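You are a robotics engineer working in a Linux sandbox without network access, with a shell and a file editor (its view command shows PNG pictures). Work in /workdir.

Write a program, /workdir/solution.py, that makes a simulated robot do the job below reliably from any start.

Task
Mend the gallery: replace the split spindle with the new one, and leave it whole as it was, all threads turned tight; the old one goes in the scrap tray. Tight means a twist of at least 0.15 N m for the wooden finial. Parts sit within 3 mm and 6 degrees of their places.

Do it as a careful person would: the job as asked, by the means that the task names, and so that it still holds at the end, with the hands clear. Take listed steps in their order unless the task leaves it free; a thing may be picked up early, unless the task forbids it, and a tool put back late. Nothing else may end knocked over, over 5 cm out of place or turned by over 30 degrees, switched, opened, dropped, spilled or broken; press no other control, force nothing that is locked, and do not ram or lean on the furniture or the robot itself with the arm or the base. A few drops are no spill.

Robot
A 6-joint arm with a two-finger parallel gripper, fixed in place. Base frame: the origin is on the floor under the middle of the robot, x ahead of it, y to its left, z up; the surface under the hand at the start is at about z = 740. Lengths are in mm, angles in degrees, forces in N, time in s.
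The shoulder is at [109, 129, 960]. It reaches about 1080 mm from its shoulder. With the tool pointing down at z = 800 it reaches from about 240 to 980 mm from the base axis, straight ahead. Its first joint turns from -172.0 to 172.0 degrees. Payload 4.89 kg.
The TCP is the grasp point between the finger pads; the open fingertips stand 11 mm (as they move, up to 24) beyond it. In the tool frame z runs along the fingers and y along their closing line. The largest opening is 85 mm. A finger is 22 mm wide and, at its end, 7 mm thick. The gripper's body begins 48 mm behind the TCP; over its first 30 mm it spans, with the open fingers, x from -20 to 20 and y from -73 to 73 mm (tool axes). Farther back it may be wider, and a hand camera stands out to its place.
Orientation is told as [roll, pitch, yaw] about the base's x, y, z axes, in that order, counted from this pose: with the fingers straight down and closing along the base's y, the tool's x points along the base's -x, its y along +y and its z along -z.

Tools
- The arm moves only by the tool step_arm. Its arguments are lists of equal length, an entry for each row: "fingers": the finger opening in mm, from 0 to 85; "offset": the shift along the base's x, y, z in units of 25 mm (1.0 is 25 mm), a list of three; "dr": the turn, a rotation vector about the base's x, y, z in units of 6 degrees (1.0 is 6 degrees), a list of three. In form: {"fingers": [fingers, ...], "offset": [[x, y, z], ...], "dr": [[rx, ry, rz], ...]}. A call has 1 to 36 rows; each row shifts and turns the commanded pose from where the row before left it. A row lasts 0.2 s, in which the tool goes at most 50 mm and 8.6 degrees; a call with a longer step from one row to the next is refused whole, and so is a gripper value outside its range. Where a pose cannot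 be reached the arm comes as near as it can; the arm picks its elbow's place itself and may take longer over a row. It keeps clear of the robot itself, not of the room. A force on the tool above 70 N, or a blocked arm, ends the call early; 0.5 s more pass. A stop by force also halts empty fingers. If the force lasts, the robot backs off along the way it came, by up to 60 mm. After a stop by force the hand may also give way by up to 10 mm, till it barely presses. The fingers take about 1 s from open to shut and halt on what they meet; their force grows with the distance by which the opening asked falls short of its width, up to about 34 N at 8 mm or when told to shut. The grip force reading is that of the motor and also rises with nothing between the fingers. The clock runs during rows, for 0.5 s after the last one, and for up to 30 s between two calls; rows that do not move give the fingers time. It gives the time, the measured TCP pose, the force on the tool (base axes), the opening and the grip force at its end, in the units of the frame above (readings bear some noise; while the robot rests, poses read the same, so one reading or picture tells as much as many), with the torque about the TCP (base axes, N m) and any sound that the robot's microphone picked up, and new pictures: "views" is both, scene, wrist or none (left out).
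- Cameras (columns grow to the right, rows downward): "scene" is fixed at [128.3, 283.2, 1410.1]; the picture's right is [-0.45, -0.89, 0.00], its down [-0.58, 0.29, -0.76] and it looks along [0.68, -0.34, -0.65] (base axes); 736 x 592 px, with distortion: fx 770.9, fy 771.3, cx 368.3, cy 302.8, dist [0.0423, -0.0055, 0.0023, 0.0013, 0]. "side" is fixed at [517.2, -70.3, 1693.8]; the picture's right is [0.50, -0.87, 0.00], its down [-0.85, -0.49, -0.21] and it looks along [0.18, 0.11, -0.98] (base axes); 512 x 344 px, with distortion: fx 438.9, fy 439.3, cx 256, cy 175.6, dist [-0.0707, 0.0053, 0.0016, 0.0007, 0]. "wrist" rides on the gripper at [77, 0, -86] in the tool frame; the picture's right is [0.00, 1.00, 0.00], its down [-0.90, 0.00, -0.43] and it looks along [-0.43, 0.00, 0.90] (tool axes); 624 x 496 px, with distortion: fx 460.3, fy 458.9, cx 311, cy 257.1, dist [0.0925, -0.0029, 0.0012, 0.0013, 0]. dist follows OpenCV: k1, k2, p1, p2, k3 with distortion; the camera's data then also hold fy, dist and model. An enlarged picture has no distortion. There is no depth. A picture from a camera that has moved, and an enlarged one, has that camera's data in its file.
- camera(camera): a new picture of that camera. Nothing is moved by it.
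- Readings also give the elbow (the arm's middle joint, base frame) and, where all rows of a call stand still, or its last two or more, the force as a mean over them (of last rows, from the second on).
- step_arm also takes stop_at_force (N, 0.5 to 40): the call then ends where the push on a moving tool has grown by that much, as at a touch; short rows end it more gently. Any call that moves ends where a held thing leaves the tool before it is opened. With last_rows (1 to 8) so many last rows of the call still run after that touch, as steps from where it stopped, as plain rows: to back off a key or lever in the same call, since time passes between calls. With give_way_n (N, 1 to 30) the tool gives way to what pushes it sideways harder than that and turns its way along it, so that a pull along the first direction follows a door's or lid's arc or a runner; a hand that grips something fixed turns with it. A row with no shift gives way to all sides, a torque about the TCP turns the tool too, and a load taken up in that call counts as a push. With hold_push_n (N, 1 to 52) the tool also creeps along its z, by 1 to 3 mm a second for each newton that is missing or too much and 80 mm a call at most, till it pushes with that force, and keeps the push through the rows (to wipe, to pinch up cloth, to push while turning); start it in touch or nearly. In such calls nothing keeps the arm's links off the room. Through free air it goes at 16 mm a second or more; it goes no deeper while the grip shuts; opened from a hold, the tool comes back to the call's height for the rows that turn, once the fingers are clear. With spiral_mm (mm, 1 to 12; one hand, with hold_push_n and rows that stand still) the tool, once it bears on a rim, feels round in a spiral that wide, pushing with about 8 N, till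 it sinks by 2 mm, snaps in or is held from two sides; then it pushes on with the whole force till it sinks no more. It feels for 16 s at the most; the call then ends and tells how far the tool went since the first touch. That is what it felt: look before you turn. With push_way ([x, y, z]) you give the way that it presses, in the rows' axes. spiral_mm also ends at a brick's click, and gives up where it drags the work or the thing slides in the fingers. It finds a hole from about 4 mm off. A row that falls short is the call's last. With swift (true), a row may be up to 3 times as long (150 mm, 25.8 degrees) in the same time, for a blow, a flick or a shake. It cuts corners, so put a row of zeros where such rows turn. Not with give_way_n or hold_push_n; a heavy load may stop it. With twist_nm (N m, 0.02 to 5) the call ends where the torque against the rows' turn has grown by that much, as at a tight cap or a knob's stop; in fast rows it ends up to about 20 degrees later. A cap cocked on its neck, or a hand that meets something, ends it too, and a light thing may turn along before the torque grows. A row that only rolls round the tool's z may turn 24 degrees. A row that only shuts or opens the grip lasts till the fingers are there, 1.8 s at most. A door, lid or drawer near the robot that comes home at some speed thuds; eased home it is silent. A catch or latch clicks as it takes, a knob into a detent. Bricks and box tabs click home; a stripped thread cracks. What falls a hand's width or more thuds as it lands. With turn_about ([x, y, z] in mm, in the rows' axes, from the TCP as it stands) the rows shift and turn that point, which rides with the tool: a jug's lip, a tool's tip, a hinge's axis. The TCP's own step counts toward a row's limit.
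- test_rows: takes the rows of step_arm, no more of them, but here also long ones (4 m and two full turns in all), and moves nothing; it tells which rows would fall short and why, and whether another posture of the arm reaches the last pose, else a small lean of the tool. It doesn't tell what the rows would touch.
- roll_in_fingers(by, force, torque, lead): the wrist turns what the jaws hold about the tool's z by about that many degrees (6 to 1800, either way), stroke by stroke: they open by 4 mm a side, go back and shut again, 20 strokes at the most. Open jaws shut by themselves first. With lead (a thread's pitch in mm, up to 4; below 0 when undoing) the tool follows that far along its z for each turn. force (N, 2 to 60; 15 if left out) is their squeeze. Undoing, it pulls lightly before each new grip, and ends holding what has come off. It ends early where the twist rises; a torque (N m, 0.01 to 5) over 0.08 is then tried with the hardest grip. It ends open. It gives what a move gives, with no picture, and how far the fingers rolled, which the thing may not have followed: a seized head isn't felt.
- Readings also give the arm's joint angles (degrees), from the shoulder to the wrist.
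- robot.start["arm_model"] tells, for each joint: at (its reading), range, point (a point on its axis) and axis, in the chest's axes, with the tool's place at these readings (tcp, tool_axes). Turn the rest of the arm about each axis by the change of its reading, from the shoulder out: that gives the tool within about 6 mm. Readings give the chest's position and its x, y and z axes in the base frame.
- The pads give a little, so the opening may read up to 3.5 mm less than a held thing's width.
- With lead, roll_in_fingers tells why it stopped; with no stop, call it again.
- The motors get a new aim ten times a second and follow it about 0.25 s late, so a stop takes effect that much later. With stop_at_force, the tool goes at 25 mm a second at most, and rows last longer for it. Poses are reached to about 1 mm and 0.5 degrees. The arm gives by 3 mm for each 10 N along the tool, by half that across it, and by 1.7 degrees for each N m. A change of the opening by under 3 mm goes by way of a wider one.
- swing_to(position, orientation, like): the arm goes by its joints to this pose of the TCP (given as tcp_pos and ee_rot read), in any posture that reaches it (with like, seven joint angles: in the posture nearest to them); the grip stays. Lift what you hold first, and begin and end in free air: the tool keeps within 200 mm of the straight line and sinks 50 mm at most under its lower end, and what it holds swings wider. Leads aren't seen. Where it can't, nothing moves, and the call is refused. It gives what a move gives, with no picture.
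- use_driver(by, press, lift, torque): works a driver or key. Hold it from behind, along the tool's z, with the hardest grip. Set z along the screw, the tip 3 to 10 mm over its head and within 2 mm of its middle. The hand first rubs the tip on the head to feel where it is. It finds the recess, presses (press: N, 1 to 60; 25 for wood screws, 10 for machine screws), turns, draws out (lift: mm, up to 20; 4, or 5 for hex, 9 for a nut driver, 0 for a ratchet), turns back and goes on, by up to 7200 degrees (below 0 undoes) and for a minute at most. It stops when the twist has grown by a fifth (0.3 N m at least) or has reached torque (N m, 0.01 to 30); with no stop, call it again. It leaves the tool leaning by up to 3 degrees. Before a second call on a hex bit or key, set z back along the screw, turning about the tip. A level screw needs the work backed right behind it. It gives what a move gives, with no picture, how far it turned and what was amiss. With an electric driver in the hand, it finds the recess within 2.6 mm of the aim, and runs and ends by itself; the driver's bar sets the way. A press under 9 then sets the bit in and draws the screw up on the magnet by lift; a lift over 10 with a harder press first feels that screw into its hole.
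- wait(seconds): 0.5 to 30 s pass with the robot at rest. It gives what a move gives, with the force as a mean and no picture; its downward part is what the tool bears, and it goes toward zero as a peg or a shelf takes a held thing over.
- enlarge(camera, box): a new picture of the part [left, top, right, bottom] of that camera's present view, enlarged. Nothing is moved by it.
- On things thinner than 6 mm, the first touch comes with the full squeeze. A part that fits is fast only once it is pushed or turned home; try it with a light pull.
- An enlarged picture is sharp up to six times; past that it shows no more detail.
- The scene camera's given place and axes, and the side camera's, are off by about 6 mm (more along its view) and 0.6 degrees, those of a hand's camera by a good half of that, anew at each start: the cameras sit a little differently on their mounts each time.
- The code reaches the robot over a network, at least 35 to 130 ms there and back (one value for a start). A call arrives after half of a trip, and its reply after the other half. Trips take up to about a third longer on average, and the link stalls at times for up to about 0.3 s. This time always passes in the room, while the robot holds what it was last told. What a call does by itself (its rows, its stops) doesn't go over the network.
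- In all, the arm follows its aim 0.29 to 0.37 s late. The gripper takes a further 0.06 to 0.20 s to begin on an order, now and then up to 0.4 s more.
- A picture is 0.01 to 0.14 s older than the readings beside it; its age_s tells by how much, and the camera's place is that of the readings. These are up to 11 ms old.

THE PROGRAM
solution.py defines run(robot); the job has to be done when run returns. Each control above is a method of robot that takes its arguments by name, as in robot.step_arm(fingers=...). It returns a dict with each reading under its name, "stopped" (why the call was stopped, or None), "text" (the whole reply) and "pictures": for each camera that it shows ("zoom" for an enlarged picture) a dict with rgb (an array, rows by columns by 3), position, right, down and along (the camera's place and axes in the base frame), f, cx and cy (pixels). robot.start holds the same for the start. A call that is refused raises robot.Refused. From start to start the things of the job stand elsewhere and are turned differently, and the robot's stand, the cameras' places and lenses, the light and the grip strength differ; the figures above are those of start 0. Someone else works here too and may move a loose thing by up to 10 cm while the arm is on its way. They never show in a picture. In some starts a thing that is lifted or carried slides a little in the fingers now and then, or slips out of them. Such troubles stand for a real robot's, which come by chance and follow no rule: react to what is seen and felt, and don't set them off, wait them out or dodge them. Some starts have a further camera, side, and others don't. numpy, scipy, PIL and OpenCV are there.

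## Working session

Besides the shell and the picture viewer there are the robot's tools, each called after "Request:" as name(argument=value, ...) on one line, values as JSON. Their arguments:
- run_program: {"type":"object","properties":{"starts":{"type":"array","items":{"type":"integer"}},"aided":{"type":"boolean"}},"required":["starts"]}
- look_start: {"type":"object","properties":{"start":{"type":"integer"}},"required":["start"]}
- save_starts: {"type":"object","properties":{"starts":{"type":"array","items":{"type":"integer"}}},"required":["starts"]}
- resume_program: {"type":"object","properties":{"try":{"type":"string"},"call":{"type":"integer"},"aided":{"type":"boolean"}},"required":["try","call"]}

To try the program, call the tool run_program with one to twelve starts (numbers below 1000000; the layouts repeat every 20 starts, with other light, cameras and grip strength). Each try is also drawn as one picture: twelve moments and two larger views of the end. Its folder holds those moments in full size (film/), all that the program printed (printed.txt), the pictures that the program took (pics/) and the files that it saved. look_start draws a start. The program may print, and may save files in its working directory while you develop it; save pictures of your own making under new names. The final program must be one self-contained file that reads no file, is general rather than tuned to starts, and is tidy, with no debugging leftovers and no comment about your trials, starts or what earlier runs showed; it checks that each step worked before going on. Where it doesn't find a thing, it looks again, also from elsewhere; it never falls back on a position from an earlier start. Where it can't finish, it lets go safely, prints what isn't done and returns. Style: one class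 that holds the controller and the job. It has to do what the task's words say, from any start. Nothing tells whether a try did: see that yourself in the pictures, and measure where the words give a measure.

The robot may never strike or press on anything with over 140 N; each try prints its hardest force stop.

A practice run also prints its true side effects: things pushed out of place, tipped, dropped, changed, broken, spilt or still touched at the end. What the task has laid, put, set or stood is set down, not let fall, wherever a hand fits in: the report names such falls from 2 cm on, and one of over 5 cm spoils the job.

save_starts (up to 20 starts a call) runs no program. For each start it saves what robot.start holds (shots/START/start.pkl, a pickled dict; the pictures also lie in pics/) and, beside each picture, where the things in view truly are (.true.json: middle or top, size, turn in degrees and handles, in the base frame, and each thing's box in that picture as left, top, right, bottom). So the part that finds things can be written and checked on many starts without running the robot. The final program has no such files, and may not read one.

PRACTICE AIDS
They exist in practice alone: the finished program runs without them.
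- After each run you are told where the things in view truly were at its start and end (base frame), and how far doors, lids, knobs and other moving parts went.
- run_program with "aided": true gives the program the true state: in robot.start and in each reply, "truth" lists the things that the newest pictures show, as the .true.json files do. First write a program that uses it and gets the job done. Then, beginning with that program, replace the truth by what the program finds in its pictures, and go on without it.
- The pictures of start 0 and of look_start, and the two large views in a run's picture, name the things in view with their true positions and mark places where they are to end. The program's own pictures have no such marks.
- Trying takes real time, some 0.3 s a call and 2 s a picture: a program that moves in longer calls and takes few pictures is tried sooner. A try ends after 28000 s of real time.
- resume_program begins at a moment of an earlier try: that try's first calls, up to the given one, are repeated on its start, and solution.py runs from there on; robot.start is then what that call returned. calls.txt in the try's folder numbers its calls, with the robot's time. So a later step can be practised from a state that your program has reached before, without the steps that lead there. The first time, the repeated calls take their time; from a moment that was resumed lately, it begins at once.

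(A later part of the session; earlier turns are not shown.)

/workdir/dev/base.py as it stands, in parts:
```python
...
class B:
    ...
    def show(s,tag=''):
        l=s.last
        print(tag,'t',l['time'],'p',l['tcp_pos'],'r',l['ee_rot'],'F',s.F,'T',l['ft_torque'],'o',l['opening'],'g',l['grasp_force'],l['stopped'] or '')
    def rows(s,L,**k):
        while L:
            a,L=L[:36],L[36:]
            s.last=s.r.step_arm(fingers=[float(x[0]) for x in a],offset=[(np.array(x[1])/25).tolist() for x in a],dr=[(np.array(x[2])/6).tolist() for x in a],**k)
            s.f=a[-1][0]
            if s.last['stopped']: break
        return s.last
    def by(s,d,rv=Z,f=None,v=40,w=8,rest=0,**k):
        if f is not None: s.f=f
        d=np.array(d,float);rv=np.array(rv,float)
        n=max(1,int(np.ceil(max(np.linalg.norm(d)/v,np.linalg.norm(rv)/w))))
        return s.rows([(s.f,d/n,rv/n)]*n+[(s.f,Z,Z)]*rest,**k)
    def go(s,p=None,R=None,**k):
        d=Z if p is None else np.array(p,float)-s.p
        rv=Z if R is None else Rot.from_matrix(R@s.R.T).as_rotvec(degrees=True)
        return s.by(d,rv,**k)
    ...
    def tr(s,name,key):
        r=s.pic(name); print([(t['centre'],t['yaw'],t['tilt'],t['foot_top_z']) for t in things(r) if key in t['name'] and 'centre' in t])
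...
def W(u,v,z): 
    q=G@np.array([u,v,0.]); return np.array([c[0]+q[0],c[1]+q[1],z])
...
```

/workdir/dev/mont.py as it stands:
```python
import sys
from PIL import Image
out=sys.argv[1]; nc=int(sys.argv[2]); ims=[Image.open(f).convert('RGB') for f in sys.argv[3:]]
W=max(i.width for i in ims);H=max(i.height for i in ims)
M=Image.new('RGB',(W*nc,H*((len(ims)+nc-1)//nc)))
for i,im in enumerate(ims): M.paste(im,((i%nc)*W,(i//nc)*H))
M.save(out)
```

View /workdir/m.png

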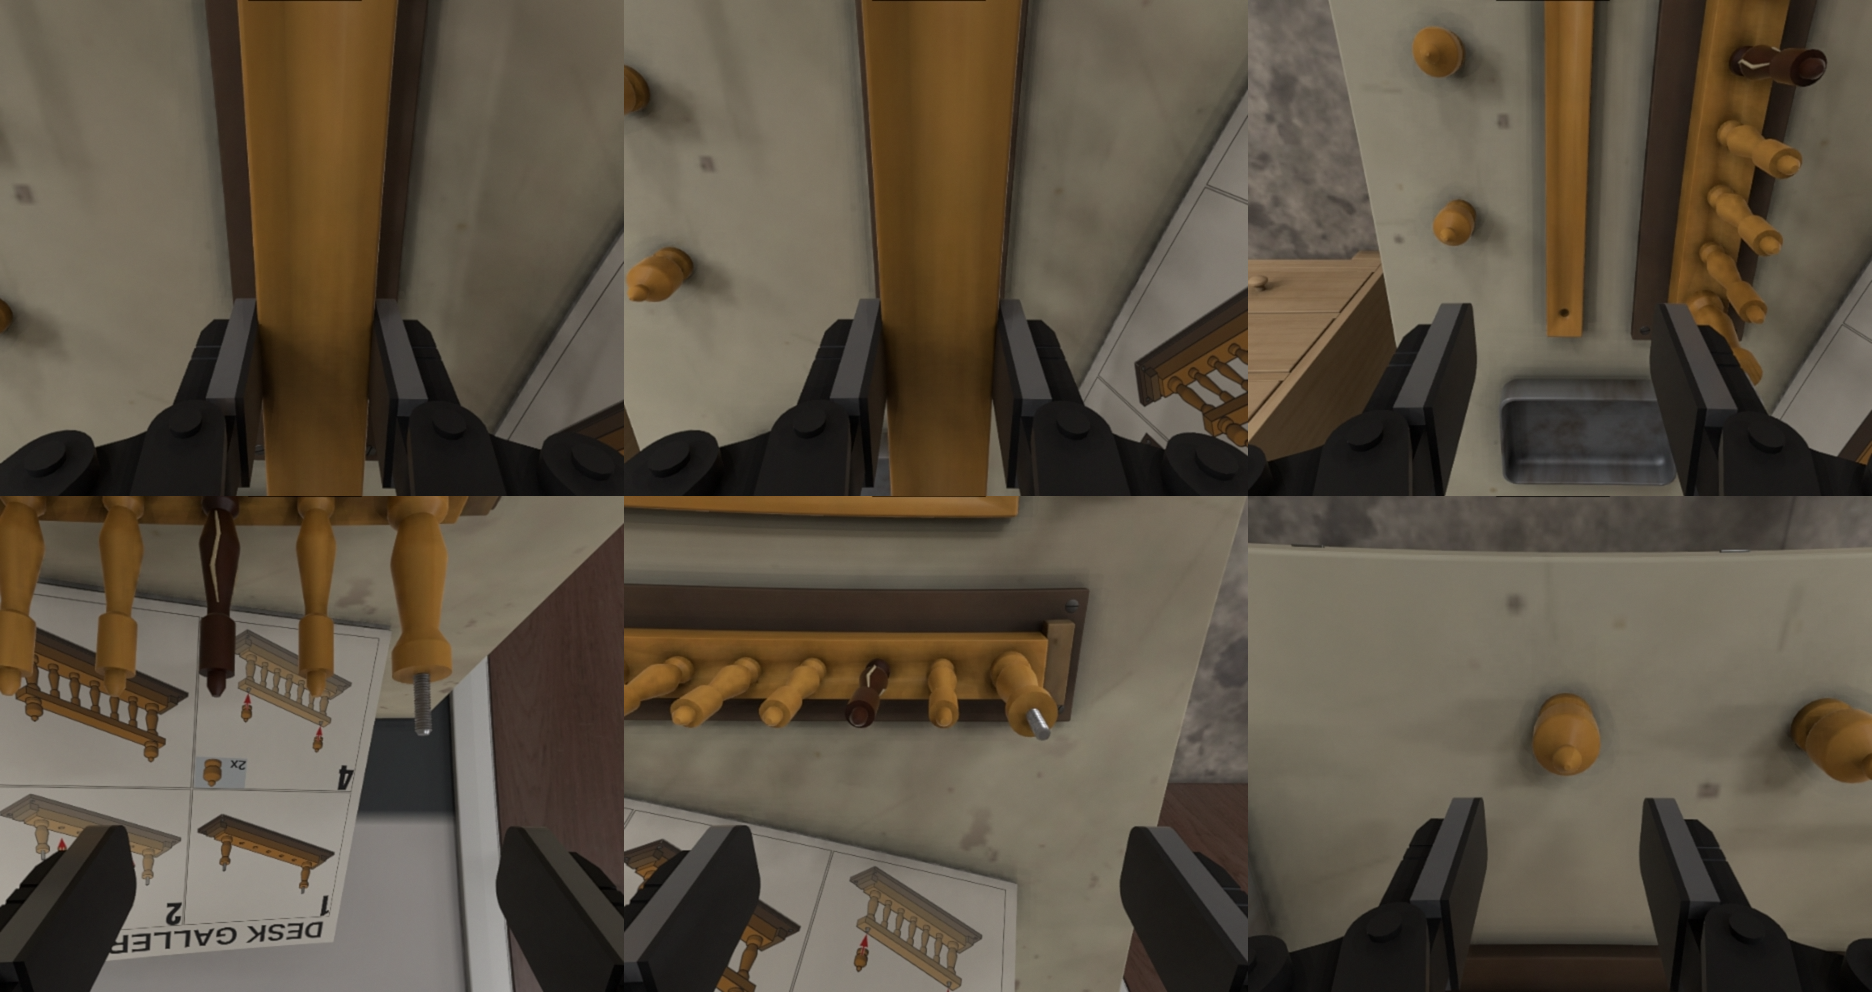

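```bash
cd /workdir; cat > dev/e6.py <<'E'
def run(robot):
    b=B(robot); b.show()
    b.go(W(20,-90,920)); b.show(); b.tr('a','rail')
    b.go(W(20,-90,780),R2); b.show(); b.tr('b','rail')
    b.go(W(20,-90,750),v=3,stop_at_force=3); b.show('touch');b.tr('c','rail')
    b.by(Z,f=45); b.by([0,0,180]); b.tr('r2','rail')
    def ser(name,steps,**k):
        P=[];t=b.last['time']; cum=np.zeros(3)
        for d in steps:
            if isinstance(d,tuple): 
                b.rows([(b.f,x,Z) for x in d],**k); cum+=np.sum(d,0)
            else:
                b.by(d,**k); cum+=d
            P.append(np.r_[b.p-cum,b.last['ee_rot']])
        P=np.array(P); P[:,:3]-=np.round(P[:,:3].mean(0),1)
        print(name,'dt',(b.last['time']-t)/len(steps),'sd',np.round(P.std(0),2),'sd of diff',np.round(np.diff(P,axis=0).std(0),2)); print(np.round(P[:,:3].T,1))
    ser('tiny',[[0.01,0,0]]*12)
    ser('0.1',[[0.1,0,0]]*12)
    ser('0.5',[[0.5,0,0],[-.5,0,0]]*6)
    ser('5',[[0,0,5],[0,0,-5]]*6)
    ser('5 slow',[[0,0,5],[0,0,-5]]*6,v=1)
    ser('5 saf',[[0,0,5],[0,0,-5]]*6,v=1,stop_at_force=3)
    ser('40',[[0,0,40],[0,0,-40]]*6)
    ser('40+small',[([0,0,39],[0,0,1]),([0,0,-39],[0,0,-1])]*6)
E
cat dev/base.py dev/e6.py > solution.py
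```

```text
(no output)
```

Request:
resume_program(try="006_start0", call=138, aided=true)

```text
start 0: the program ran to its end; ended at 367 s after 105 calls; force stops 0; side effects: none; picture: runs/007_start0/film.png
truly, at the start (base frame, mm): spindle middle [639.0, 146.0, 803.0], turned -45.0 degrees; spindle middle [491.0, 124.0, 794.0], turned -45.0 degrees; spindle middle [689.0, 95.0, 803.0], turned -45.0 degrees; spindle middle [715.0, 70.0, 803.0], turned -45.0 degrees; spindle middle [740.0, 45.0, 803.0], turned -45.0 degrees; gallery hand rail middle [689.0, 95.0, 848.0], turned -45.0 degrees; wooden finial middle [612.0, 173.0, 875.0], turned -45.0 degrees; wooden finial middle [767.0, 18.0, 875.0], turned -45.0 degrees; split spindle middle [664.0, 121.0, 803.0], turned -45.0 degrees; scrap tray top [810.0, -124.0, 744.0], turned -45.0 degrees; scrap tray middle [810.0, -124.0, 753.0], turned -45.0 degrees
truly, at the end (base frame, mm): spindle middle [639.0, 146.0, 803.0], turned -45.0 degrees; spindle middle [491.0, 124.0, 794.0], turned -45.0 degrees; spindle middle [689.0, 95.0, 803.0], turned -45.0 degrees; spindle middle [715.0, 70.0, 803.0], turned -45.0 degrees; spindle middle [740.0, 45.0, 803.0], turned -45.0 degrees; gallery hand rail middle [653.0, 29.0, 747.0], turned -45.0 degrees; wooden finial middle [548.0, 12.0, 760.0], turned -135.0 degrees; wooden finial middle [618.0, -59.0, 760.0], turned -120.0 degrees; split spindle middle [664.0, 121.0, 803.0], turned -45.0 degrees; scrap tray top [810.0, -124.0, 744.0], turned -45.0 degrees; scrap tray middle [810.0, -124.0, 753.0], turned -45.0 degrees; gallery leaflet middle [908.0, 177.0, 873.0], turned -61.0 degrees
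lies on the row's line, as far along as the tool got
[([651.0, 27.0, 747.0], -45.0, 0, [740.0, 754.0])]
[([653.0, 29.0, 747.0], -45.0, 0, [740.0, 754.0])]
tiny dt 0.9499999999999981 sd [0.05 0.04 0.   0.   0.04 0.  ] sd of diff [0.07 0.07 0.   0.   0.06 0.  ]
[[ 0.1 -0.  -0.  -0.  -0.  -0.1 -0.1  0.  -0.1 -0.1 -0.  -0.1]
 [ 0.   0.   0.   0.   0.1  0.   0.   0.   0.1  0.   0.   0.1]
 [ 0.   0.   0.   0.   0.   0.   0.   0.   0.   0.   0.   0. ]]
0.1 dt 0.9416666666666677 sd [0.34 0.56 0.3  0.   0.04 0.  ] sd of diff [0.3  0.47 0.33 0.   0.06 0.  ]
[[ 0.1  0.1  0.  -0.1 -0.2 -0.3 -0.3 -0.4 -0.5  0.4  0.3  0.7]
 [-0.5 -0.5 -0.5 -0.5 -0.5 -0.5  0.7  0.7  0.7  0.   0.1  0.9]
 [ 0.1  0.1  0.1  0.1  0.1  0.1 -0.1 -0.1 -0.1  0.1  0.1 -1. ]]
0.5 dt 0.9416666666666677 sd [0.53 0.28 0.46 0.   0.05 0.  ] sd of diff [0.84 0.49 0.62 0.   0.09 0.  ]
[[ 0.5 -0.2  0.8 -0.4 -0.2 -0.3  0.6 -0.3  0.8 -0.4 -0.9 -0.4]
 [ 0.1 -0.2  0.3 -0.3  0.7 -0.1  0.1 -0.2  0.1 -0.2 -0.2 -0.2]
 [-0.2 -0.3 -0.3  0.8  0.7 -0.3 -0.3 -0.2  0.7 -0.4 -0.4 -0.4]]
5 dt 0.9416666666666677 sd [0.38 0.44 0.34 0.   0.05 0.  ] sd of diff [0.52 0.41 0.46 0.   0.1  0.  ]
[[-0.1  0.1  0.1  0.9 -0.4 -0.2  0.2  0.1  0.3 -0.3 -0.5 -0.5]
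 [-0.4 -0.2 -0.3 -0.6 -0.2 -0.2  0.8  0.6  0.7  0.  -0.2 -0.3]
 [ 0.4  0.  -0.1  0.1  0.   0.6 -0.3 -0.7 -0.1  0.1  0.5  0. ]]
5 slow dt 1.75 sd [0.32 0.42 0.42 0.   0.05 0.  ] sd of diff [0.45 0.56 0.71 0.   0.1  0.  ]
[[ 0.8 -0.5 -0.3 -0.1  0.1  0.2  0.  -0.3  0.2  0.   0.  -0.2]
 [-0.3  0.3 -0.1  0.6 -0.7 -0.5 -0.6 -0.4  0.4  0.3  0.1  0.3]
 [ 0.3 -0.3  0.8  0.  -0.4  0.4  0.  -0.5  0.4 -0.6 -0.4  0.1]]
5 saf dt 1.7333333333333296 sd [0.49 0.61 0.77 0.   0.05 0.  ] sd of diff [0.75 0.61 1.18 0.   0.09 0.  ]
[[ 0.2  0.8 -0.5  0.1  0.1 -0.8  0.1 -0.1 -0.6  0.3  0.9  0.1]
 [ 0.7 -0.1 -0.3 -0.9 -1.  -0.3 -0.7  0.3  0.7  0.2  0.9  0.2]
 [-0.1 -0.4 -0.3 -1.   1.   1.2 -0.7 -0.2  0.6 -1.1  0.7  0.9]]
40 dt 0.9583333333333334 sd [0.7  0.76 1.38 0.05 0.05 0.  ] sd of diff [1.04 1.05 1.48 0.09 0.1  0.  ]
[[-0.4 -0.1  0.6 -0.3  0.  -0.6 -0.9  1.1 -0.9 -0.2  0.1  1.4]
 [-0.8  0.6 -0.8  0.6  0.9  1.4  0.5 -0.8  0.2 -0.9  0.  -0.6]
 [ 0.1  0.   2.3  0.4  0.3 -0.3  0.5  2.1  0.4 -2.1 -1.1 -2.6]]
40+small dt 1.150000000000001 sd [0.78 0.64 0.89 0.   0.05 0.  ] sd of diff [0.7  0.96 0.95 0.   0.09 0.  ]
[[ 1.1  0.5  1.1  0.6  0.2  0.2 -0.5 -0.1 -0.8 -1.4 -1.   0.6]
 [-0.1  0.   0.6 -1.1  0.2  0.2 -0.7 -0.9  0.8  1.1  0.   0.3]
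 [-0.3 -1.3  0.6  0.1  0.  -0.2 -1.  -1.3  0.   1.5  1.4  0.7]]
```

```bash
cd /workdir; cut -c1-250 runs/007_start0/printed.txt | head -70
```

```text
 t 246.1 p [688.9, 94.4, 920.8] r [0.1, -0.2, -45.2] F [-0.21 -0.05 -0.14] T [-0.03, 0.01, 0.03] o 25.9 g 34.0 
 t 247.4 p [638.4, 18.8, 919.5] r [0.2, -0.2, -45.2] F [-0.6  0.3 -0.9] T [0.03, 0.03, -0.01] o 25.9 g 33.9 
[([639.0, 19.0, 901.0], -45.0, 0, [894.0, 908.0])]
 t 249.6 p [642.1, 14.8, 782.3] r [-0.1, 0.1, -44.7] F [-0.8  0.5 -0.2] T [0.03, -0.05, -0.02] o 0.0 g 27.3 stopped in row 4: the held thing left the tool; the commanded pose is now the measured one
[([651.0, 27.0, 747.0], -45.0, 0, [740.0, 754.0])]
touch t 251.2 p [641.9, 16.2, 777.8] r [-0.1, 0.1, -44.7] F [-0.4  0.7 -0.6] T [0.0, -0.02, -0.01] o 0.0 g 27.6 stopped in row 4: the force on the tool changed by as much as was asked; the commanded pose now lies on the row's line, as far along as th
[([651.0, 27.0, 747.0], -45.0, 0, [740.0, 754.0])]
[([653.0, 29.0, 747.0], -45.0, 0, [740.0, 754.0])]
tiny dt 0.9499999999999981 sd [0.05 0.04 0.   0.   0.04 0.  ] sd of diff [0.07 0.07 0.   0.   0.06 0.  ]
[[ 0.1 -0.  -0.  -0.  -0.  -0.1 -0.1  0.  -0.1 -0.1 -0.  -0.1]
 [ 0.   0.   0.   0.   0.1  0.   0.   0.   0.1  0.   0.   0.1]
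 [ 0.   0.   0.   0.   0.   0.   0.   0.   0.   0.   0.   0. ]]
0.1 dt 0.9416666666666677 sd [0.34 0.56 0.3  0.   0.04 0.  ] sd of diff [0.3  0.47 0.33 0.   0.06 0.  ]
[[ 0.1  0.1  0.  -0.1 -0.2 -0.3 -0.3 -0.4 -0.5  0.4  0.3  0.7]
 [-0.5 -0.5 -0.5 -0.5 -0.5 -0.5  0.7  0.7  0.7  0.   0.1  0.9]
 [ 0.1  0.1  0.1  0.1  0.1  0.1 -0.1 -0.1 -0.1  0.1  0.1 -1. ]]
0.5 dt 0.9416666666666677 sd [0.53 0.28 0.46 0.   0.05 0.  ] sd of diff [0.84 0.49 0.62 0.   0.09 0.  ]
[[ 0.5 -0.2  0.8 -0.4 -0.2 -0.3  0.6 -0.3  0.8 -0.4 -0.9 -0.4]
 [ 0.1 -0.2  0.3 -0.3  0.7 -0.1  0.1 -0.2  0.1 -0.2 -0.2 -0.2]
 [-0.2 -0.3 -0.3  0.8  0.7 -0.3 -0.3 -0.2  0.7 -0.4 -0.4 -0.4]]
5 dt 0.9416666666666677 sd [0.38 0.44 0.34 0.   0.05 0.  ] sd of diff [0.52 0.41 0.46 0.   0.1  0.  ]
[[-0.1  0.1  0.1  0.9 -0.4 -0.2  0.2  0.1  0.3 -0.3 -0.5 -0.5]
 [-0.4 -0.2 -0.3 -0.6 -0.2 -0.2  0.8  0.6  0.7  0.  -0.2 -0.3]
 [ 0.4  0.  -0.1  0.1  0.   0.6 -0.3 -0.7 -0.1  0.1  0.5  0. ]]
5 slow dt 1.75 sd [0.32 0.42 0.42 0.   0.05 0.  ] sd of diff [0.45 0.56 0.71 0.   0.1  0.  ]
[[ 0.8 -0.5 -0.3 -0.1  0.1  0.2  0.  -0.3  0.2  0.   0.  -0.2]
 [-0.3  0.3 -0.1  0.6 -0.7 -0.5 -0.6 -0.4  0.4  0.3  0.1  0.3]
 [ 0.3 -0.3  0.8  0.  -0.4  0.4  0.  -0.5  0.4 -0.6 -0.4  0.1]]
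5 saf dt 1.7333333333333296 sd [0.49 0.61 0.77 0.   0.05 0.  ] sd of diff [0.75 0.61 1.18 0.   0.09 0.  ]
[[ 0.2  0.8 -0.5  0.1  0.1 -0.8  0.1 -0.1 -0.6  0.3  0.9  0.1]
 [ 0.7 -0.1 -0.3 -0.9 -1.  -0.3 -0.7  0.3  0.7  0.2  0.9  0.2]
 [-0.1 -0.4 -0.3 -1.   1.   1.2 -0.7 -0.2  0.6 -1.1  0.7  0.9]]
40 dt 0.9583333333333334 sd [0.7  0.76 1.38 0.05 0.05 0.  ] sd of diff [1.04 1.05 1.48 0.09 0.1  0.  ]
[[-0.4 -0.1  0.6 -0.3  0.  -0.6 -0.9  1.1 -0.9 -0.2  0.1  1.4]
 [-0.8  0.6 -0.8  0.6  0.9  1.4  0.5 -0.8  0.2 -0.9  0.  -0.6]
 [ 0.1  0.   2.3  0.4  0.3 -0.3  0.5  2.1  0.4 -2.1 -1.1 -2.6]]
40+small dt 1.150000000000001 sd [0.78 0.64 0.89 0.   0.05 0.  ] sd of diff [0.7  0.96 0.95 0.   0.09 0.  ]
[[ 1.1  0.5  1.1  0.6  0.2  0.2 -0.5 -0.1 -0.8 -1.4 -1.   0.6]
 [-0.1  0.   0.6 -1.1  0.2  0.2 -0.7 -0.9  0.8  1.1  0.   0.3]
 [-0.3 -1.3  0.6  0.1  0.  -0.2 -1.  -1.3  0.   1.5  1.4  0.7]]
```

```bash
cd /workdir; sed -n 139,150p runs/007_start0/calls.txt; cat > dev/base.py <<'E'
import numpy as np, pickle, cv2
from scipy.spatial.transform import Rotation as Rot
def rz(a): return Rot.from_euler('z',a,degrees=True).as_matrix()
def ry(a): return Rot.from_euler('y',a,degrees=True).as_matrix()
Z=np.zeros(3)
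def things(r):
    th=r['truth']; return th['things'] if isinstance(th,dict) else th
class B:
    def __init__(s,robot):
        s.r=robot; s.last=robot.start; s.f=robot.start['opening']
        if robot.start['grasp_force']>10: s.f=0
        s.sync()
    def sync(s):
        s.aim=s.p; s.rot=s.R; j=s.last['joint angles']; e=s.last['ee_rot']
        s.yaw=e[2]+360*round((j[0]-j[6]-e[2])/360); s.pitch=e[1]
    @property
    def p(s): return np.array(s.last['tcp_pos'],float)
    @property
    def R(s): return Rot.from_euler('xyz',s.last['ee_rot'],degrees=True).as_matrix()
    @property
    def F(s): return np.array(s.last.get('mean force',s.last['force']))
    def show(s,tag=''):
        l=s.last
        print(tag,'t',l['time'],'uvz',np.round(L(s.p),1),'err',np.round(s.p-s.aim,1),'r',l['ee_rot'],'F',s.F,'T',l['ft_torque'],'o',l['opening'],'g',l['grasp_force'],(l['stopped'] or '')[:200])
    def rows(s,Ls,**k):
        while Ls:
            a,Ls=Ls[:36],Ls[36:]
            s.last=s.r.step_arm(fingers=[float(x[0]) for x in a],offset=[(np.array(x[1])/25).tolist() for x in a],dr=[(np.array(x[2])/6).tolist() for x in a],**k)
            s.f=a[-1][0]
            for x in a:
                s.aim=s.aim+x[1]; s.rot=Rot.from_rotvec(x[2],degrees=True).as_matrix()@s.rot
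            if s.last['stopped'] or 'hold_push_n' in k: s.sync(); return False
        return True
    def go(s,p=None,yaw=None,pitch=None,f=None,v=40,w=8,rest=0,**k):
        if f is not None: s.f=f
        p=s.aim if p is None else np.array(p,float)
        yaw=s.yaw if yaw is None else yaw; pitch=s.pitch if pitch is None else pitch
        n=max(1,int(np.ceil(max(np.linalg.norm(p-s.aim)/v,np.hypot(yaw-s.yaw,pitch-s.pitch)/w))))
        Ls=[];R=s.rot
        for i in range(1,n+1):
            Rn=rz(s.yaw+(yaw-s.yaw)*i/n)@ry(s.pitch+(pitch-s.pitch)*i/n)
            Ls.append((s.f,(p-s.aim)/n,Rot.from_matrix(Rn@R.T).as_rotvec(degrees=True))); R=Rn
        s.yaw,s.pitch=yaw,pitch
        ok=s.rows(Ls+[(s.f,Z,Z)]*rest,**k); s.show('go'); return ok
    def by(s,d,**k): return s.go(s.aim+d,**k)
    def grip(s,f,rest=0): s.rows([(f,Z,Z)]*(1+rest)); s.show('grip')
    def pic(s,name,cam='wrist',box=None):
        r=s.r.camera(camera=cam) if box is None else s.r.enlarge(camera=cam,box=box)
        p=list(r['pictures'].values())[0]
        pickle.dump((p,s.last['tcp_pos'],s.last['ee_rot'],r.get('truth')),open(name+'.pkl','wb'))
        cv2.imwrite(name+'.png',p['rgb'][:,:,::-1])
        return r
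    def tr(s,name,key):
        r=s.pic(name); T=[t for t in things(r) if key in t['name'] and 'centre' in t]
        print('   truth',[(t['name'][:6],np.round(L(t['centre']),1).tolist(),t['yaw'],t['tilt'],t['foot_top_z']) for t in T]); return T
c=np.array([689.43,95.46,0]);Y=-45
G=rz(Y)
def W(u,v,z): return c+G@np.array([u,v,z],float)
def L(p): return G.T@(np.array(p)-c)
E
cat > dev/e7.py <<'E'
def run(robot):
    b=B(robot); b.show()
    b.go(W(-36,-60,940),Y+90,0,f=26)
    d=lambda th: rz(Y+90)@ry(th)@np.array([0,0,-1.])
    g=W(-36,0,831)-10*d(-45)
    b.go(g-40*d(-45),pitch=-45); b.pic('s0')
    b.go(g,v=8); b.pic('s1'); b.pic('s1s','scene')
    b.grip(0,2); b.pic('s2')
    for i in range(4): b.by([0,0,4],v=2,rest=2)
    b.by([0,0,20],v=10); b.tr('s3','split')
    b.go(W(-36,-60,940)); b.pic('s4')
    b.go(W(240,-70+31,900),pitch=45); b.tr('s5','s'); b.pic('s5s','scene')
    b.go(W(240,-70+38,800)); b.tr('s6','split')
    b.go(W(240,-70+38,760),v=3,stop_at_force=3); b.tr('s7','split'); b.pic('s7s','scene')
    b.by([0,0,1.5]); b.grip(30); b.tr('s8','split')
    b.by([0,0,150]); b.tr('s9','split')
    b.go(W(-36,0,920),Y+90,0,f=40); b.pic('h0'); b.pic('h0z',box=[240,100,390,220])
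    b.go(W(-160,-120,920),Y,0,f=40); b.pic('n0')
    b.go(W(-160,-120,865));b.pic('n1'); b.go(W(-160,-120,834),v=6); b.grip(0,2); b.pic('n2')
    for i in range(4): b.by([0,0,4],v=2,rest=2)
    b.go(W(-160,-120,900)); b.tr('n3','spindle')
E
cat dev/base.py dev/e7.py > solution.py
```

```text
139 247.4 s step_arm
140 247.6 s camera
141 249.6 s step_arm
142 249.8 s camera
143 251.2 s step_arm
144 251.3 s camera
145 253.1 s step_arm
146 254.8 s step_arm
147 254.9 s camera
148 255.9 s step_arm
149 256.9 s step_arm
150 257.8 s step_arm
```

Request:
resume_program(try="007_start0", call=146, aided=true)

```text
start 0: the program ran to its end; ended at 306 s after 45 calls; force stops 0; side effects: ga spindle1 is still touched; picture: runs/008_start0/film.png
truly, at the start (base frame, mm): spindle middle [639.0, 146.0, 803.0], turned -45.0 degrees; spindle middle [491.0, 124.0, 794.0], turned -45.0 degrees; spindle middle [689.0, 95.0, 803.0], turned -45.0 degrees; spindle middle [715.0, 70.0, 803.0], turned -45.0 degrees; spindle middle [740.0, 45.0, 803.0], turned -45.0 degrees; gallery hand rail middle [689.0, 95.0, 848.0], turned -45.0 degrees; wooden finial middle [612.0, 173.0, 875.0], turned -45.0 degrees; wooden finial middle [767.0, 18.0, 875.0], turned -45.0 degrees; split spindle middle [664.0, 121.0, 803.0], turned -45.0 degrees; scrap tray top [810.0, -124.0, 744.0], turned -45.0 degrees; scrap tray middle [810.0, -124.0, 753.0], turned -45.0 degrees
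truly, at the end (base frame, mm): spindle middle [639.0, 146.0, 803.0], turned -45.0 degrees; spindle middle [489.0, 125.0, 860.0], turned -45.0 degrees; spindle middle [689.0, 95.0, 803.0], turned -45.0 degrees; spindle middle [715.0, 70.0, 803.0], turned -45.0 degrees; spindle middle [740.0, 45.0, 803.0], turned -45.0 degrees; gallery hand rail middle [641.0, 18.0, 747.0], turned -45.0 degrees; wooden finial middle [548.0, 12.0, 760.0], turned -135.0 degrees; scrap tray top [810.0, -124.0, 744.0], turned -45.0 degrees; gallery leaflet middle [913.0, 178.0, 873.0], turned -60.0 degrees; scrap tray middle [810.0, -124.0, 753.0], turned -45.0 degrees
.01] o 12.8 g 33.9 stopped in row 13: the force on the tool changed by as much as was asked; the commanded pose now lies on the row's line, as far along as the tool got
   truth [('split ', [239.7, -63.6, 765.0], -45.0, 89, [754.0, 775.0])]
go t 283.5 uvz [239.7 -29.2 770. ] err [ 0.4 -0.3 -0.4] r [-0.5, 45.2, 44.6] F [-1.   0.2 -0.1] T [-0.03, -0.02, -0.02] o 12.8 g 33.6 
grip t 284.9 uvz [240.  -29.6 770. ] err [ 0.3 -0.8 -0.4] r [0.2, 45.4, 45.1] F [-0.29  0.13 -0.03] T [-0.02, 0.01, -0.01] o 30.2 g 0.1 
   truth [('split ', [239.7, -62.1, 751.0], -39.0, 91, [742.0, 760.0])]
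go t 286.6 uvz [238.1 -30.5 895.4] err [ -1.7  -0.1 -25. ] r [-0.2, 44.9, 45.0] F [-0.3 -0.3 -0.5] T [0.02, 0.01, 0.03] o 30.2 g 0.0 
   truth [('split ', [239.7, -62.1, 751.0], -39.0, 91, [742.0, 760.0])]
go t 289.4 uvz [-36.   -2.  897.7] err [ -1.4  -1.4 -22.3] r [-0.3, -0.3, 45.0] F [-0.1  0.2  0.3] T [-0.03, 0.03, 0.0] o 39.9 g 0.1 
go t 292.9 uvz [-161.3 -122.   893.9] err [ -2.3  -0.5 -26.1] r [-0.1, -0.5, -44.9] F [-0.1 -0.3  0.3] T [-0.01, -0.04, -0.03] o 39.9 g 0.1 
go t 294.2 uvz [-161.4 -119.8  839. ] err [ -0.8   1.2 -26. ] r [-0.2, -0.4, -44.8] F [ 0.8  0.4 -0.2] T [-0.02, 0.02, -0.03] o 39.9 g 0.0 
go t 296.3 uvz [-161.2 -121.7  807.8] err [ -2.   -0.3 -26.2] r [-0.2, -0.4, -44.8] F [-0.1 -0.1 -0.6] T [0.01, 0.02, -0.01] o 39.9 g 0.0 
grip t 298.3 uvz [-161.2 -120.7  808.2] err [ -1.3   0.4 -25.8] r [0.2, -0.4, -44.8] F [ 1.64  1.39 -0.11] T [0.08, -0.13, 0.04] o 13.6 g 33.6 
go t 300.0 uvz [-161.3 -120.8  812.2] err [ -1.5   0.4 -25.8] r [0.2, -0.5, -44.8] F [ 2.65  2.05 -1.08] T [0.1, -0.14, 0.0] o 13.6 g 34.2 
go t 301.5 uvz [-161.5 -120.6  816.1] err [ -1.4   0.7 -25.9] r [0.0, -0.4, -44.8] F [ 1.4   0.72 -0.68] T [0.02, -0.06, 0.0] o 13.6 g 33.2 
go t 303.1 uvz [-161.3 -121.   820.3] err [ -1.6   0.2 -25.7] r [-0.2, -0.4, -44.8] F [-0.03 -0.15 -0.03] T [0.0, 0.01, 0.01] o 13.6 g 34.5 
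go t 304.6 uvz [-161.4 -121.   824.2] err [ -1.7   0.3 -25.8] r [-0.2, -0.4, -44.8] F [-0.38 -0.04 -0.13] T [0.01, 0.01, 0.0] o 13.6 g 34.2 
go t 305.7 uvz [-163.8 -121.   874.5] err [ -3.4   2.  -25.5] r [-0.2, -0.4, -44.8] F [ 0.1 -0.5  0.1] T [-0.01, -0.02, -0.02] o 13.6 g 34.2 
   truth [('spindl', [-71.4, 0.1, 803.0], -45.0, 0, [757.0, 849.0]), ('spindl', [-162.6, -120.8, 860.0], -45.0, 0, [814.0, 906.0]), ('spindl', [0.0, -0.6, 803.0], -45.0, 0, [757.0, 849.0]), ('spindl', [36.1, 0.1, 803.0], -45.0, 0, [757.0, 849.0]), ('spindl', [71.4, 0.1, 803.0], -45.0, 0, [757.0, 849.0])]
```

```bash
cd /workdir; cut -c1-250 runs/008_start0/printed.txt | head -30; cd runs/008_start0;  python3 ../../dev/mont.py /workdir/m.png 4 s0.png s2.png s4.png s6.png s7s.png s9.png h0z.png n3.png
```

```text
 t 254.9 uvz [ 18.6 -91.4 945.3] err [0. 0. 0.] r [0.0, -0.2, -44.7] F [-0.1  0.2  0.6] T [0.02, -0.01, 0.01] o 45.3 g 0.1 
go t 258.1 uvz [-36.  -56.  939.6] err [ 2.9  2.8 -0.4] r [-0.3, 0.1, 45.0] F [-0.6  0.5 -0.3] T [0.02, 0.03, -0.01] o 26.4 g 0.1 
go t 260.0 uvz [-36.  -32.9 865.1] err [ 1.7  1.8 -1.3] r [0.2, -44.6, 44.7] F [-0.8  0.1  0.9] T [0.01, -0.03, -0.03] o 26.4 g 0.1 
go t 262.2 uvz [-35.6  -4.2 837.8] err [ 2.3  1.8 -0.3] r [0.3, -44.6, 44.6] F [ 1.  -0.6  0.2] T [-0.01, 0.03, -0.03] o 26.4 g 0.0 
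grip t 264.5 uvz [-35.6  -4.3 838. ] err [ 2.2  1.7 -0.1] r [0.3, -44.7, 44.6] F [-0.05 -0.24  0.05] T [-0.04, 0.0, -0.02] o 12.8 g 33.7 
go t 266.2 uvz [-35.5  -4.2 839.7] err [ 2.3  1.7 -2.4] r [0.3, -44.7, 44.6] F [-0.05  0.14 -0.06] T [-0.02, 0.0, 0.0] o 12.8 g 33.6 
go t 267.8 uvz [-35.5  -4.4 845. ] err [ 2.2  1.6 -1.1] r [0.3, -44.7, 44.6] F [ 0.   -0.14 -0.28] T [0.02, 0.02, 0.01] o 12.8 g 33.2 
go t 269.3 uvz [-36.   -4.5 849.1] err [ 1.8  1.8 -1. ] r [0.3, -44.7, 44.6] F [ 0.22 -0.25  0.15] T [0.03, 0.0, -0.02] o 12.8 g 33.8 
go t 270.9 uvz [-35.8  -4.3 853.2] err [ 2.1  1.8 -0.9] r [0.3, -44.7, 44.6] F [-0.07 -0.23 -0.28] T [-0.01, 0.01, -0.02] o 12.8 g 33.4 
go t 272.0 uvz [-37.   -3.7 872. ] err [ 1.6  3.1 -2.1] r [0.3, -44.7, 44.6] F [-0.3 -0.3 -0.2] T [-0.01, 0.0, -0.04] o 12.8 g 24.4 
   truth [('split ', [-37.5, 0.1, 837.0], -45.0, 0, [791.0, 883.0])]
go t 273.5 uvz [-37.  -59.5 937.9] err [-0.3  1.  -2.1] r [0.3, -44.7, 44.7] F [ 0.4 -1.1 -0.3] T [0.0, 0.05, 0.0] o 12.8 g 33.5 
go t 277.1 uvz [241.4 -34.6 898. ] err [ 4.   2.1 -2. ] r [-0.5, 45.2, 44.8] F [ 0.2 -1.1 -0.4] T [-0.02, -0.01, 0.01] o 12.8 g 33.7 
   truth [('spindl', [-71.4, 0.1, 803.0], -45.0, 0, [757.0, 849.0]), ('spindl', [-160.5, -120.1, 794.0], -45.0, 0, [748.0, 840.0]), ('spindl', [0.0, -0.6, 803.0], -45.0, 0, [757.0, 849.0]), ('spindl', [36.1, 0.1, 803.0], -45.0, 0, [757.0, 849.0]), ('
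go t 278.8 uvz [240.2 -28.  800.1] err [3.  2.7 0.1] r [-0.5, 45.2, 44.6] F [-0.7  1.8 -0.3] T [0.01, 0.0, 0.02] o 12.8 g 33.5 
   truth [('split ', [239.7, -62.1, 795.0], -45.0, 89, [785.0, 806.0])]
go t 282.2 uvz [239.2 -29.3 768.9] err [0. 0. 0.] r [-0.4, 45.3, 44.7] F [-0.7  0.6  0.7] T [0.01, 0.04, -0.01] o 12.8 g 33.9 stopped in row 13: the force on the tool changed by as much as was asked; the commanded pose now lies on the row's line, as 
   truth [('split ', [239.7, -63.6, 765.0], -45.0, 89, [754.0, 775.0])]
go t 283.5 uvz [239.7 -29.2 770. ] err [ 0.4 -0.3 -0.4] r [-0.5, 45.2, 44.6] F [-1.   0.2 -0.1] T [-0.03, -0.02, -0.02] o 12.8 g 33.6 
grip t 284.9 uvz [240.  -29.6 770. ] err [ 0.3 -0.8 -0.4] r [0.2, 45.4, 45.1] F [-0.29  0.13 -0.03] T [-0.02, 0.01, -0.01] o 30.2 g 0.1 
   truth [('split ', [239.7, -62.1, 751.0], -39.0, 91, [742.0, 760.0])]
go t 286.6 uvz [238.1 -30.5 895.4] err [ -1.7  -0.1 -25. ] r [-0.2, 44.9, 45.0] F [-0.3 -0.3 -0.5] T [0.02, 0.01, 0.03] o 30.2 g 0.0 
   truth [('split ', [239.7, -62.1, 751.0], -39.0, 91, [742.0, 760.0])]
go t 289.4 uvz [-36.   -2.  897.7] err [ -1.4  -1.4 -22.3] r [-0.3, -0.3, 45.0] F [-0.1  0.2  0.3] T [-0.03, 0.03, 0.0] o 39.9 g 0.1 
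go t 292.9 uvz [-161.3 -122.   893.9] err [ -2.3  -0.5 -26.1] r [-0.1, -0.5, -44.9] F [-0.1 -0.3  0.3] T [-0.01, -0.04, -0.03] o 39.9 g 0.1 
go t 294.2 uvz [-161.4 -119.8  839. ] err [ -0.8   1.2 -26. ] r [-0.2, -0.4, -44.8] F [ 0.8  0.4 -0.2] T [-0.02, 0.02, -0.03] o 39.9 g 0.0 
go t 296.3 uvz [-161.2 -121.7  807.8] err [ -2.   -0.3 -26.2] r [-0.2, -0.4, -44.8] F [-0.1 -0.1 -0.6] T [0.01, 0.02, -0.01] o 39.9 g 0.0 
grip t 298.3 uvz [-161.2 -120.7  808.2] err [ -1.3   0.4 -25.8] r [0.2, -0.4, -44.8] F [ 1.64  1.39 -0.11] T [0.08, -0.13, 0.04] o 13.6 g 33.6 
go t 300.0 uvz [-161.3 -120.8  812.2] err [ -1.5   0.4 -25.8] r [0.2, -0.5, -44.8] F [ 2.65  2.05 -1.08] T [0.1, -0.14, 0.0] o 13.6 g 34.2 
go t 301.5 uvz [-161.5 -120.6  816.1] err [ -1.4   0.7 -25.9] r [0.0, -0.4, -44.8] F [ 1.4   0.72 -0.68] T [0.02, -0.06, 0.0] o 13.6 g 33.2 
```

View /workdir/m.png

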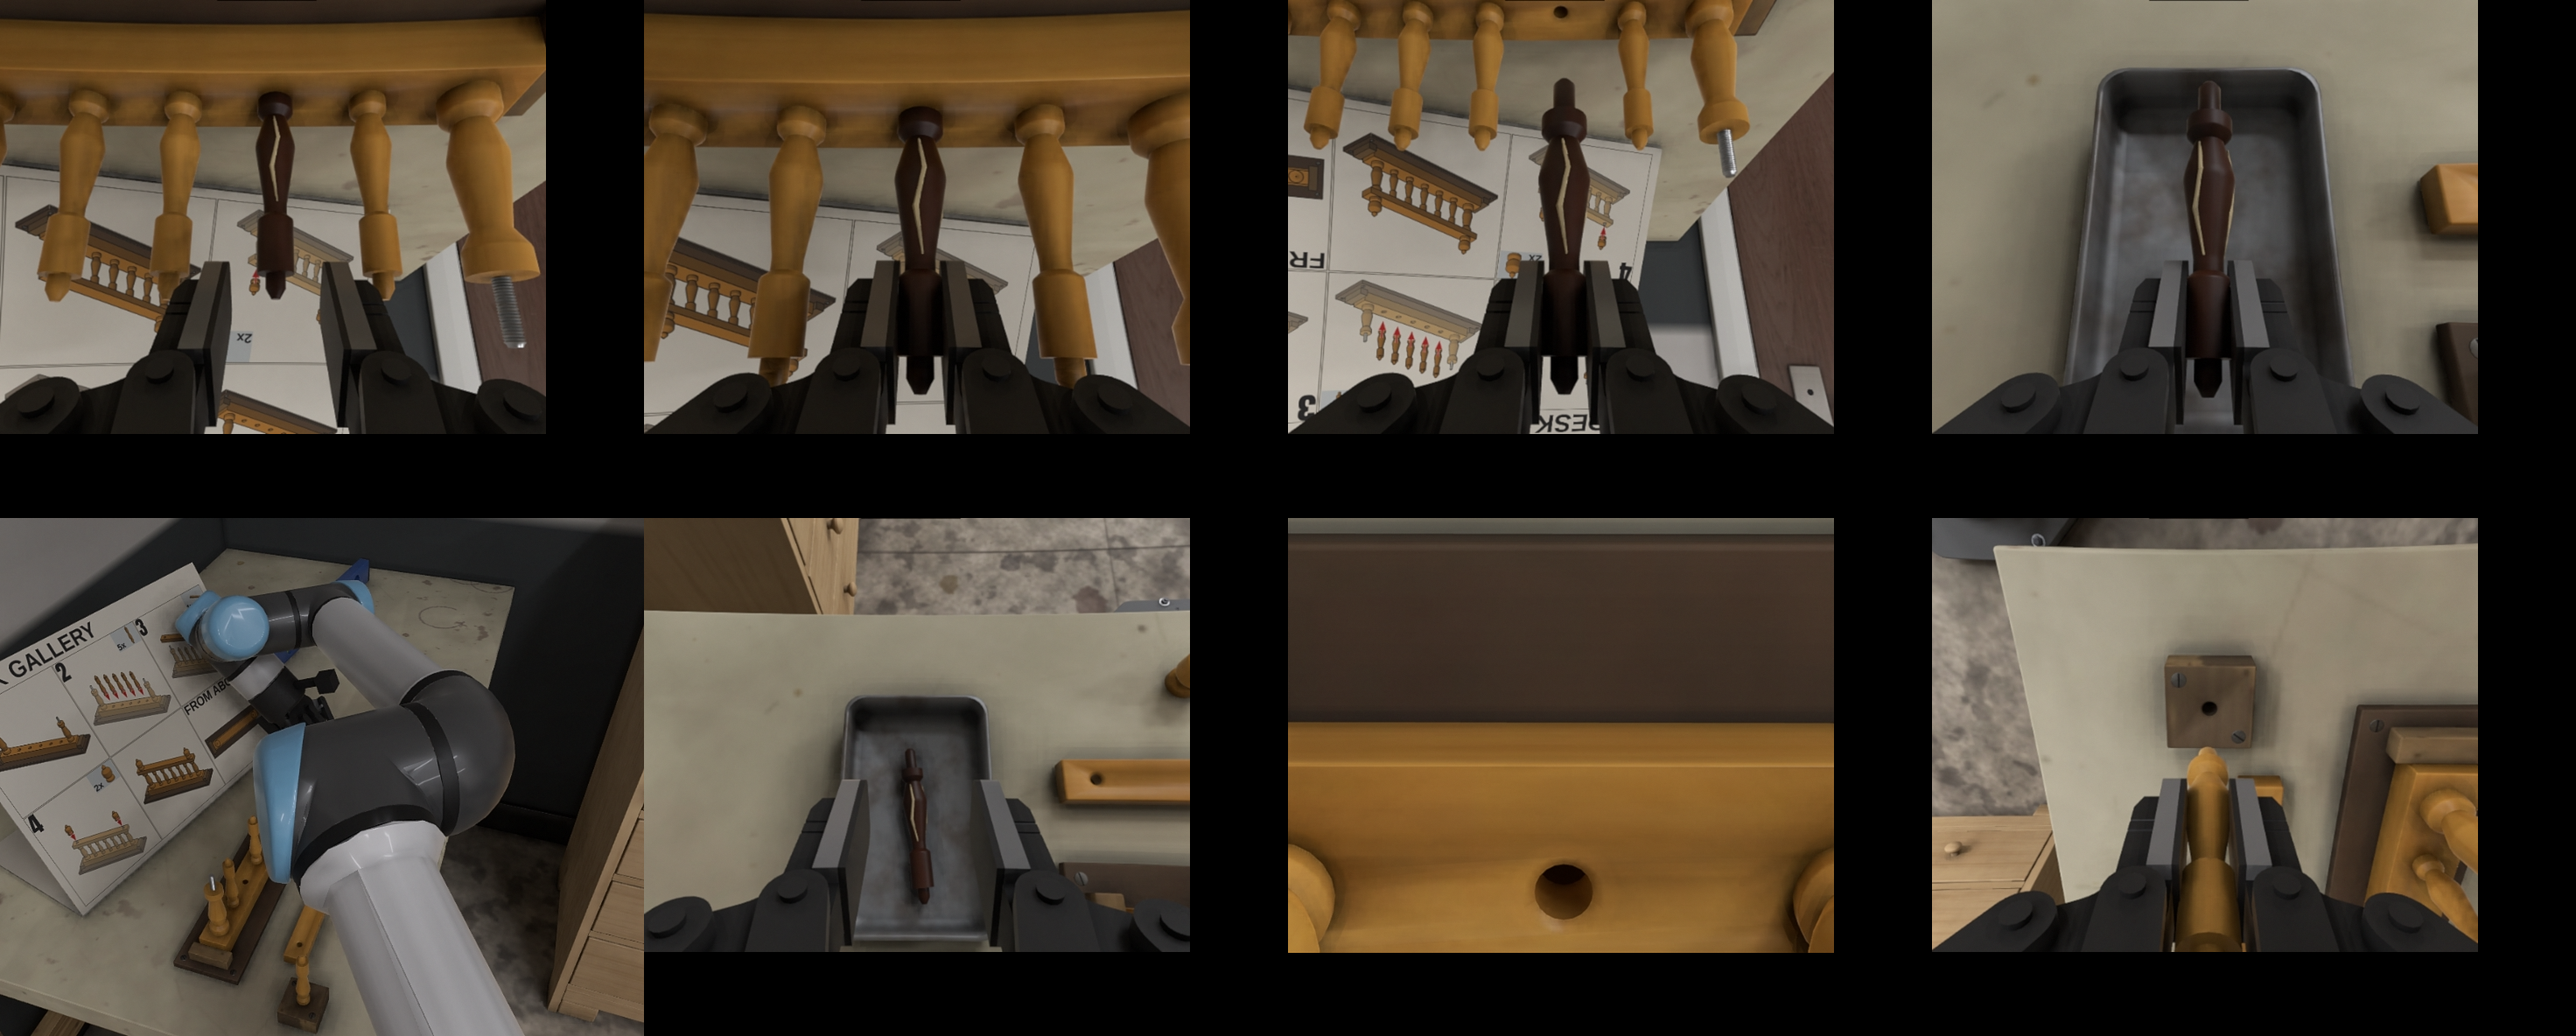

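```bash
cd /workdir; sed -n 174,186p runs/008_start0/calls.txt; python3 - <<'E'
import re
s=open('/workdir/dev/base.py').read()
s=s.replace("""            if s.last['stopped'] or 'hold_push_n' in k: s.sync(); return False
""","""            if 'hold_push_n' in k: print('   TEXT',[l for l in s.last['text'].split('\\n')[8:] if not l.startswith(('elbow','chest','joint'))])
            if s.last['stopped'] or 'hold_push_n' in k: s.sync(); return False
            if np.linalg.norm(s.p-s.aim)>8: print('SHORT',s.last['text'])
""")
s+="""
def fix(b,n=3):
    E=[]
    for i in range(n):
        b.rows([(b.f,np.array([0,0,.5*(-1)**i]),Z)]); E.append(b.p-b.aim)
    b.aim=b.aim+np.mean(E,0); print('fix',np.round(np.mean(E,0),1))
"""
open('/workdir/dev/base.py','w').write(s)
E
cat > dev/e8.py <<'E'
def run(robot):
    b=B(robot); b.show()
    b.go(W(-160,-120,880),Y,0,f=40,v=5); fix(b,4)
    b.go(W(-160,-120,836),v=6); b.grip(0,2); b.pic('n2')
    b.by([0,0,20],v=4)
    b.go(W(-160,-120,945)); b.tr('n3','spindle')
    b.go(W(-36,0,945));b.go(W(-36,0,865),v=15); b.tr('n4','spindle')
    b.go(W(-36+1.2,0.8,860),v=3,rest=2)
    b.go(W(-36+1.2,0.8,842),v=1.5,stop_at_force=5); b.tr('n5','spindle')
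    if b.p[2]>848:
        b.rows([(0,Z,Z)]*5,hold_push_n=8,spiral_mm=4); b.show('spiral'); b.tr('n6','spindle')
    b.grip(35); b.by([0,0,60],v=15); b.tr('n7','spindle')
    b.go(W(20,-90,930),f=45); T=b.tr('r0','rail')
    q=np.array(T[0]['centre'],float)
    b.go([q[0],q[1],800]); fix(b,4); b.go([q[0],q[1],765],v=6); b.grip(0,2); b.pic('r1')
    b.by([0,0,20],v=5); b.by([0,0,120],v=20); b.tr('r2','rail')
    b.go(W(0,0,905),v=20); b.go(W(0,0,893),v=3);T=b.tr('r3','rail')
    e=W(0,0,0)-np.array(T[0]['centre']); e[2]=0
    b.by(e+G@[1.0,0.5,0],v=1,rest=2); b.tr('r4','rail')
    b.by([0,0,-31],v=1.5,stop_at_force=6); b.tr('r5','rail')
    b.go(rest=3)
E
cat dev/base.py dev/e8.py > solution.py
```

```text
174 286.6 s step_arm
175 286.7 s camera
176 289.4 s step_arm
177 289.5 s camera
178 289.7 s enlarge
179 292.9 s step_arm
180 293.0 s camera
181 294.2 s step_arm
182 294.3 s camera
183 296.3 s step_arm
184 298.3 s step_arm
185 298.4 s camera
186 300.0 s step_arm
```

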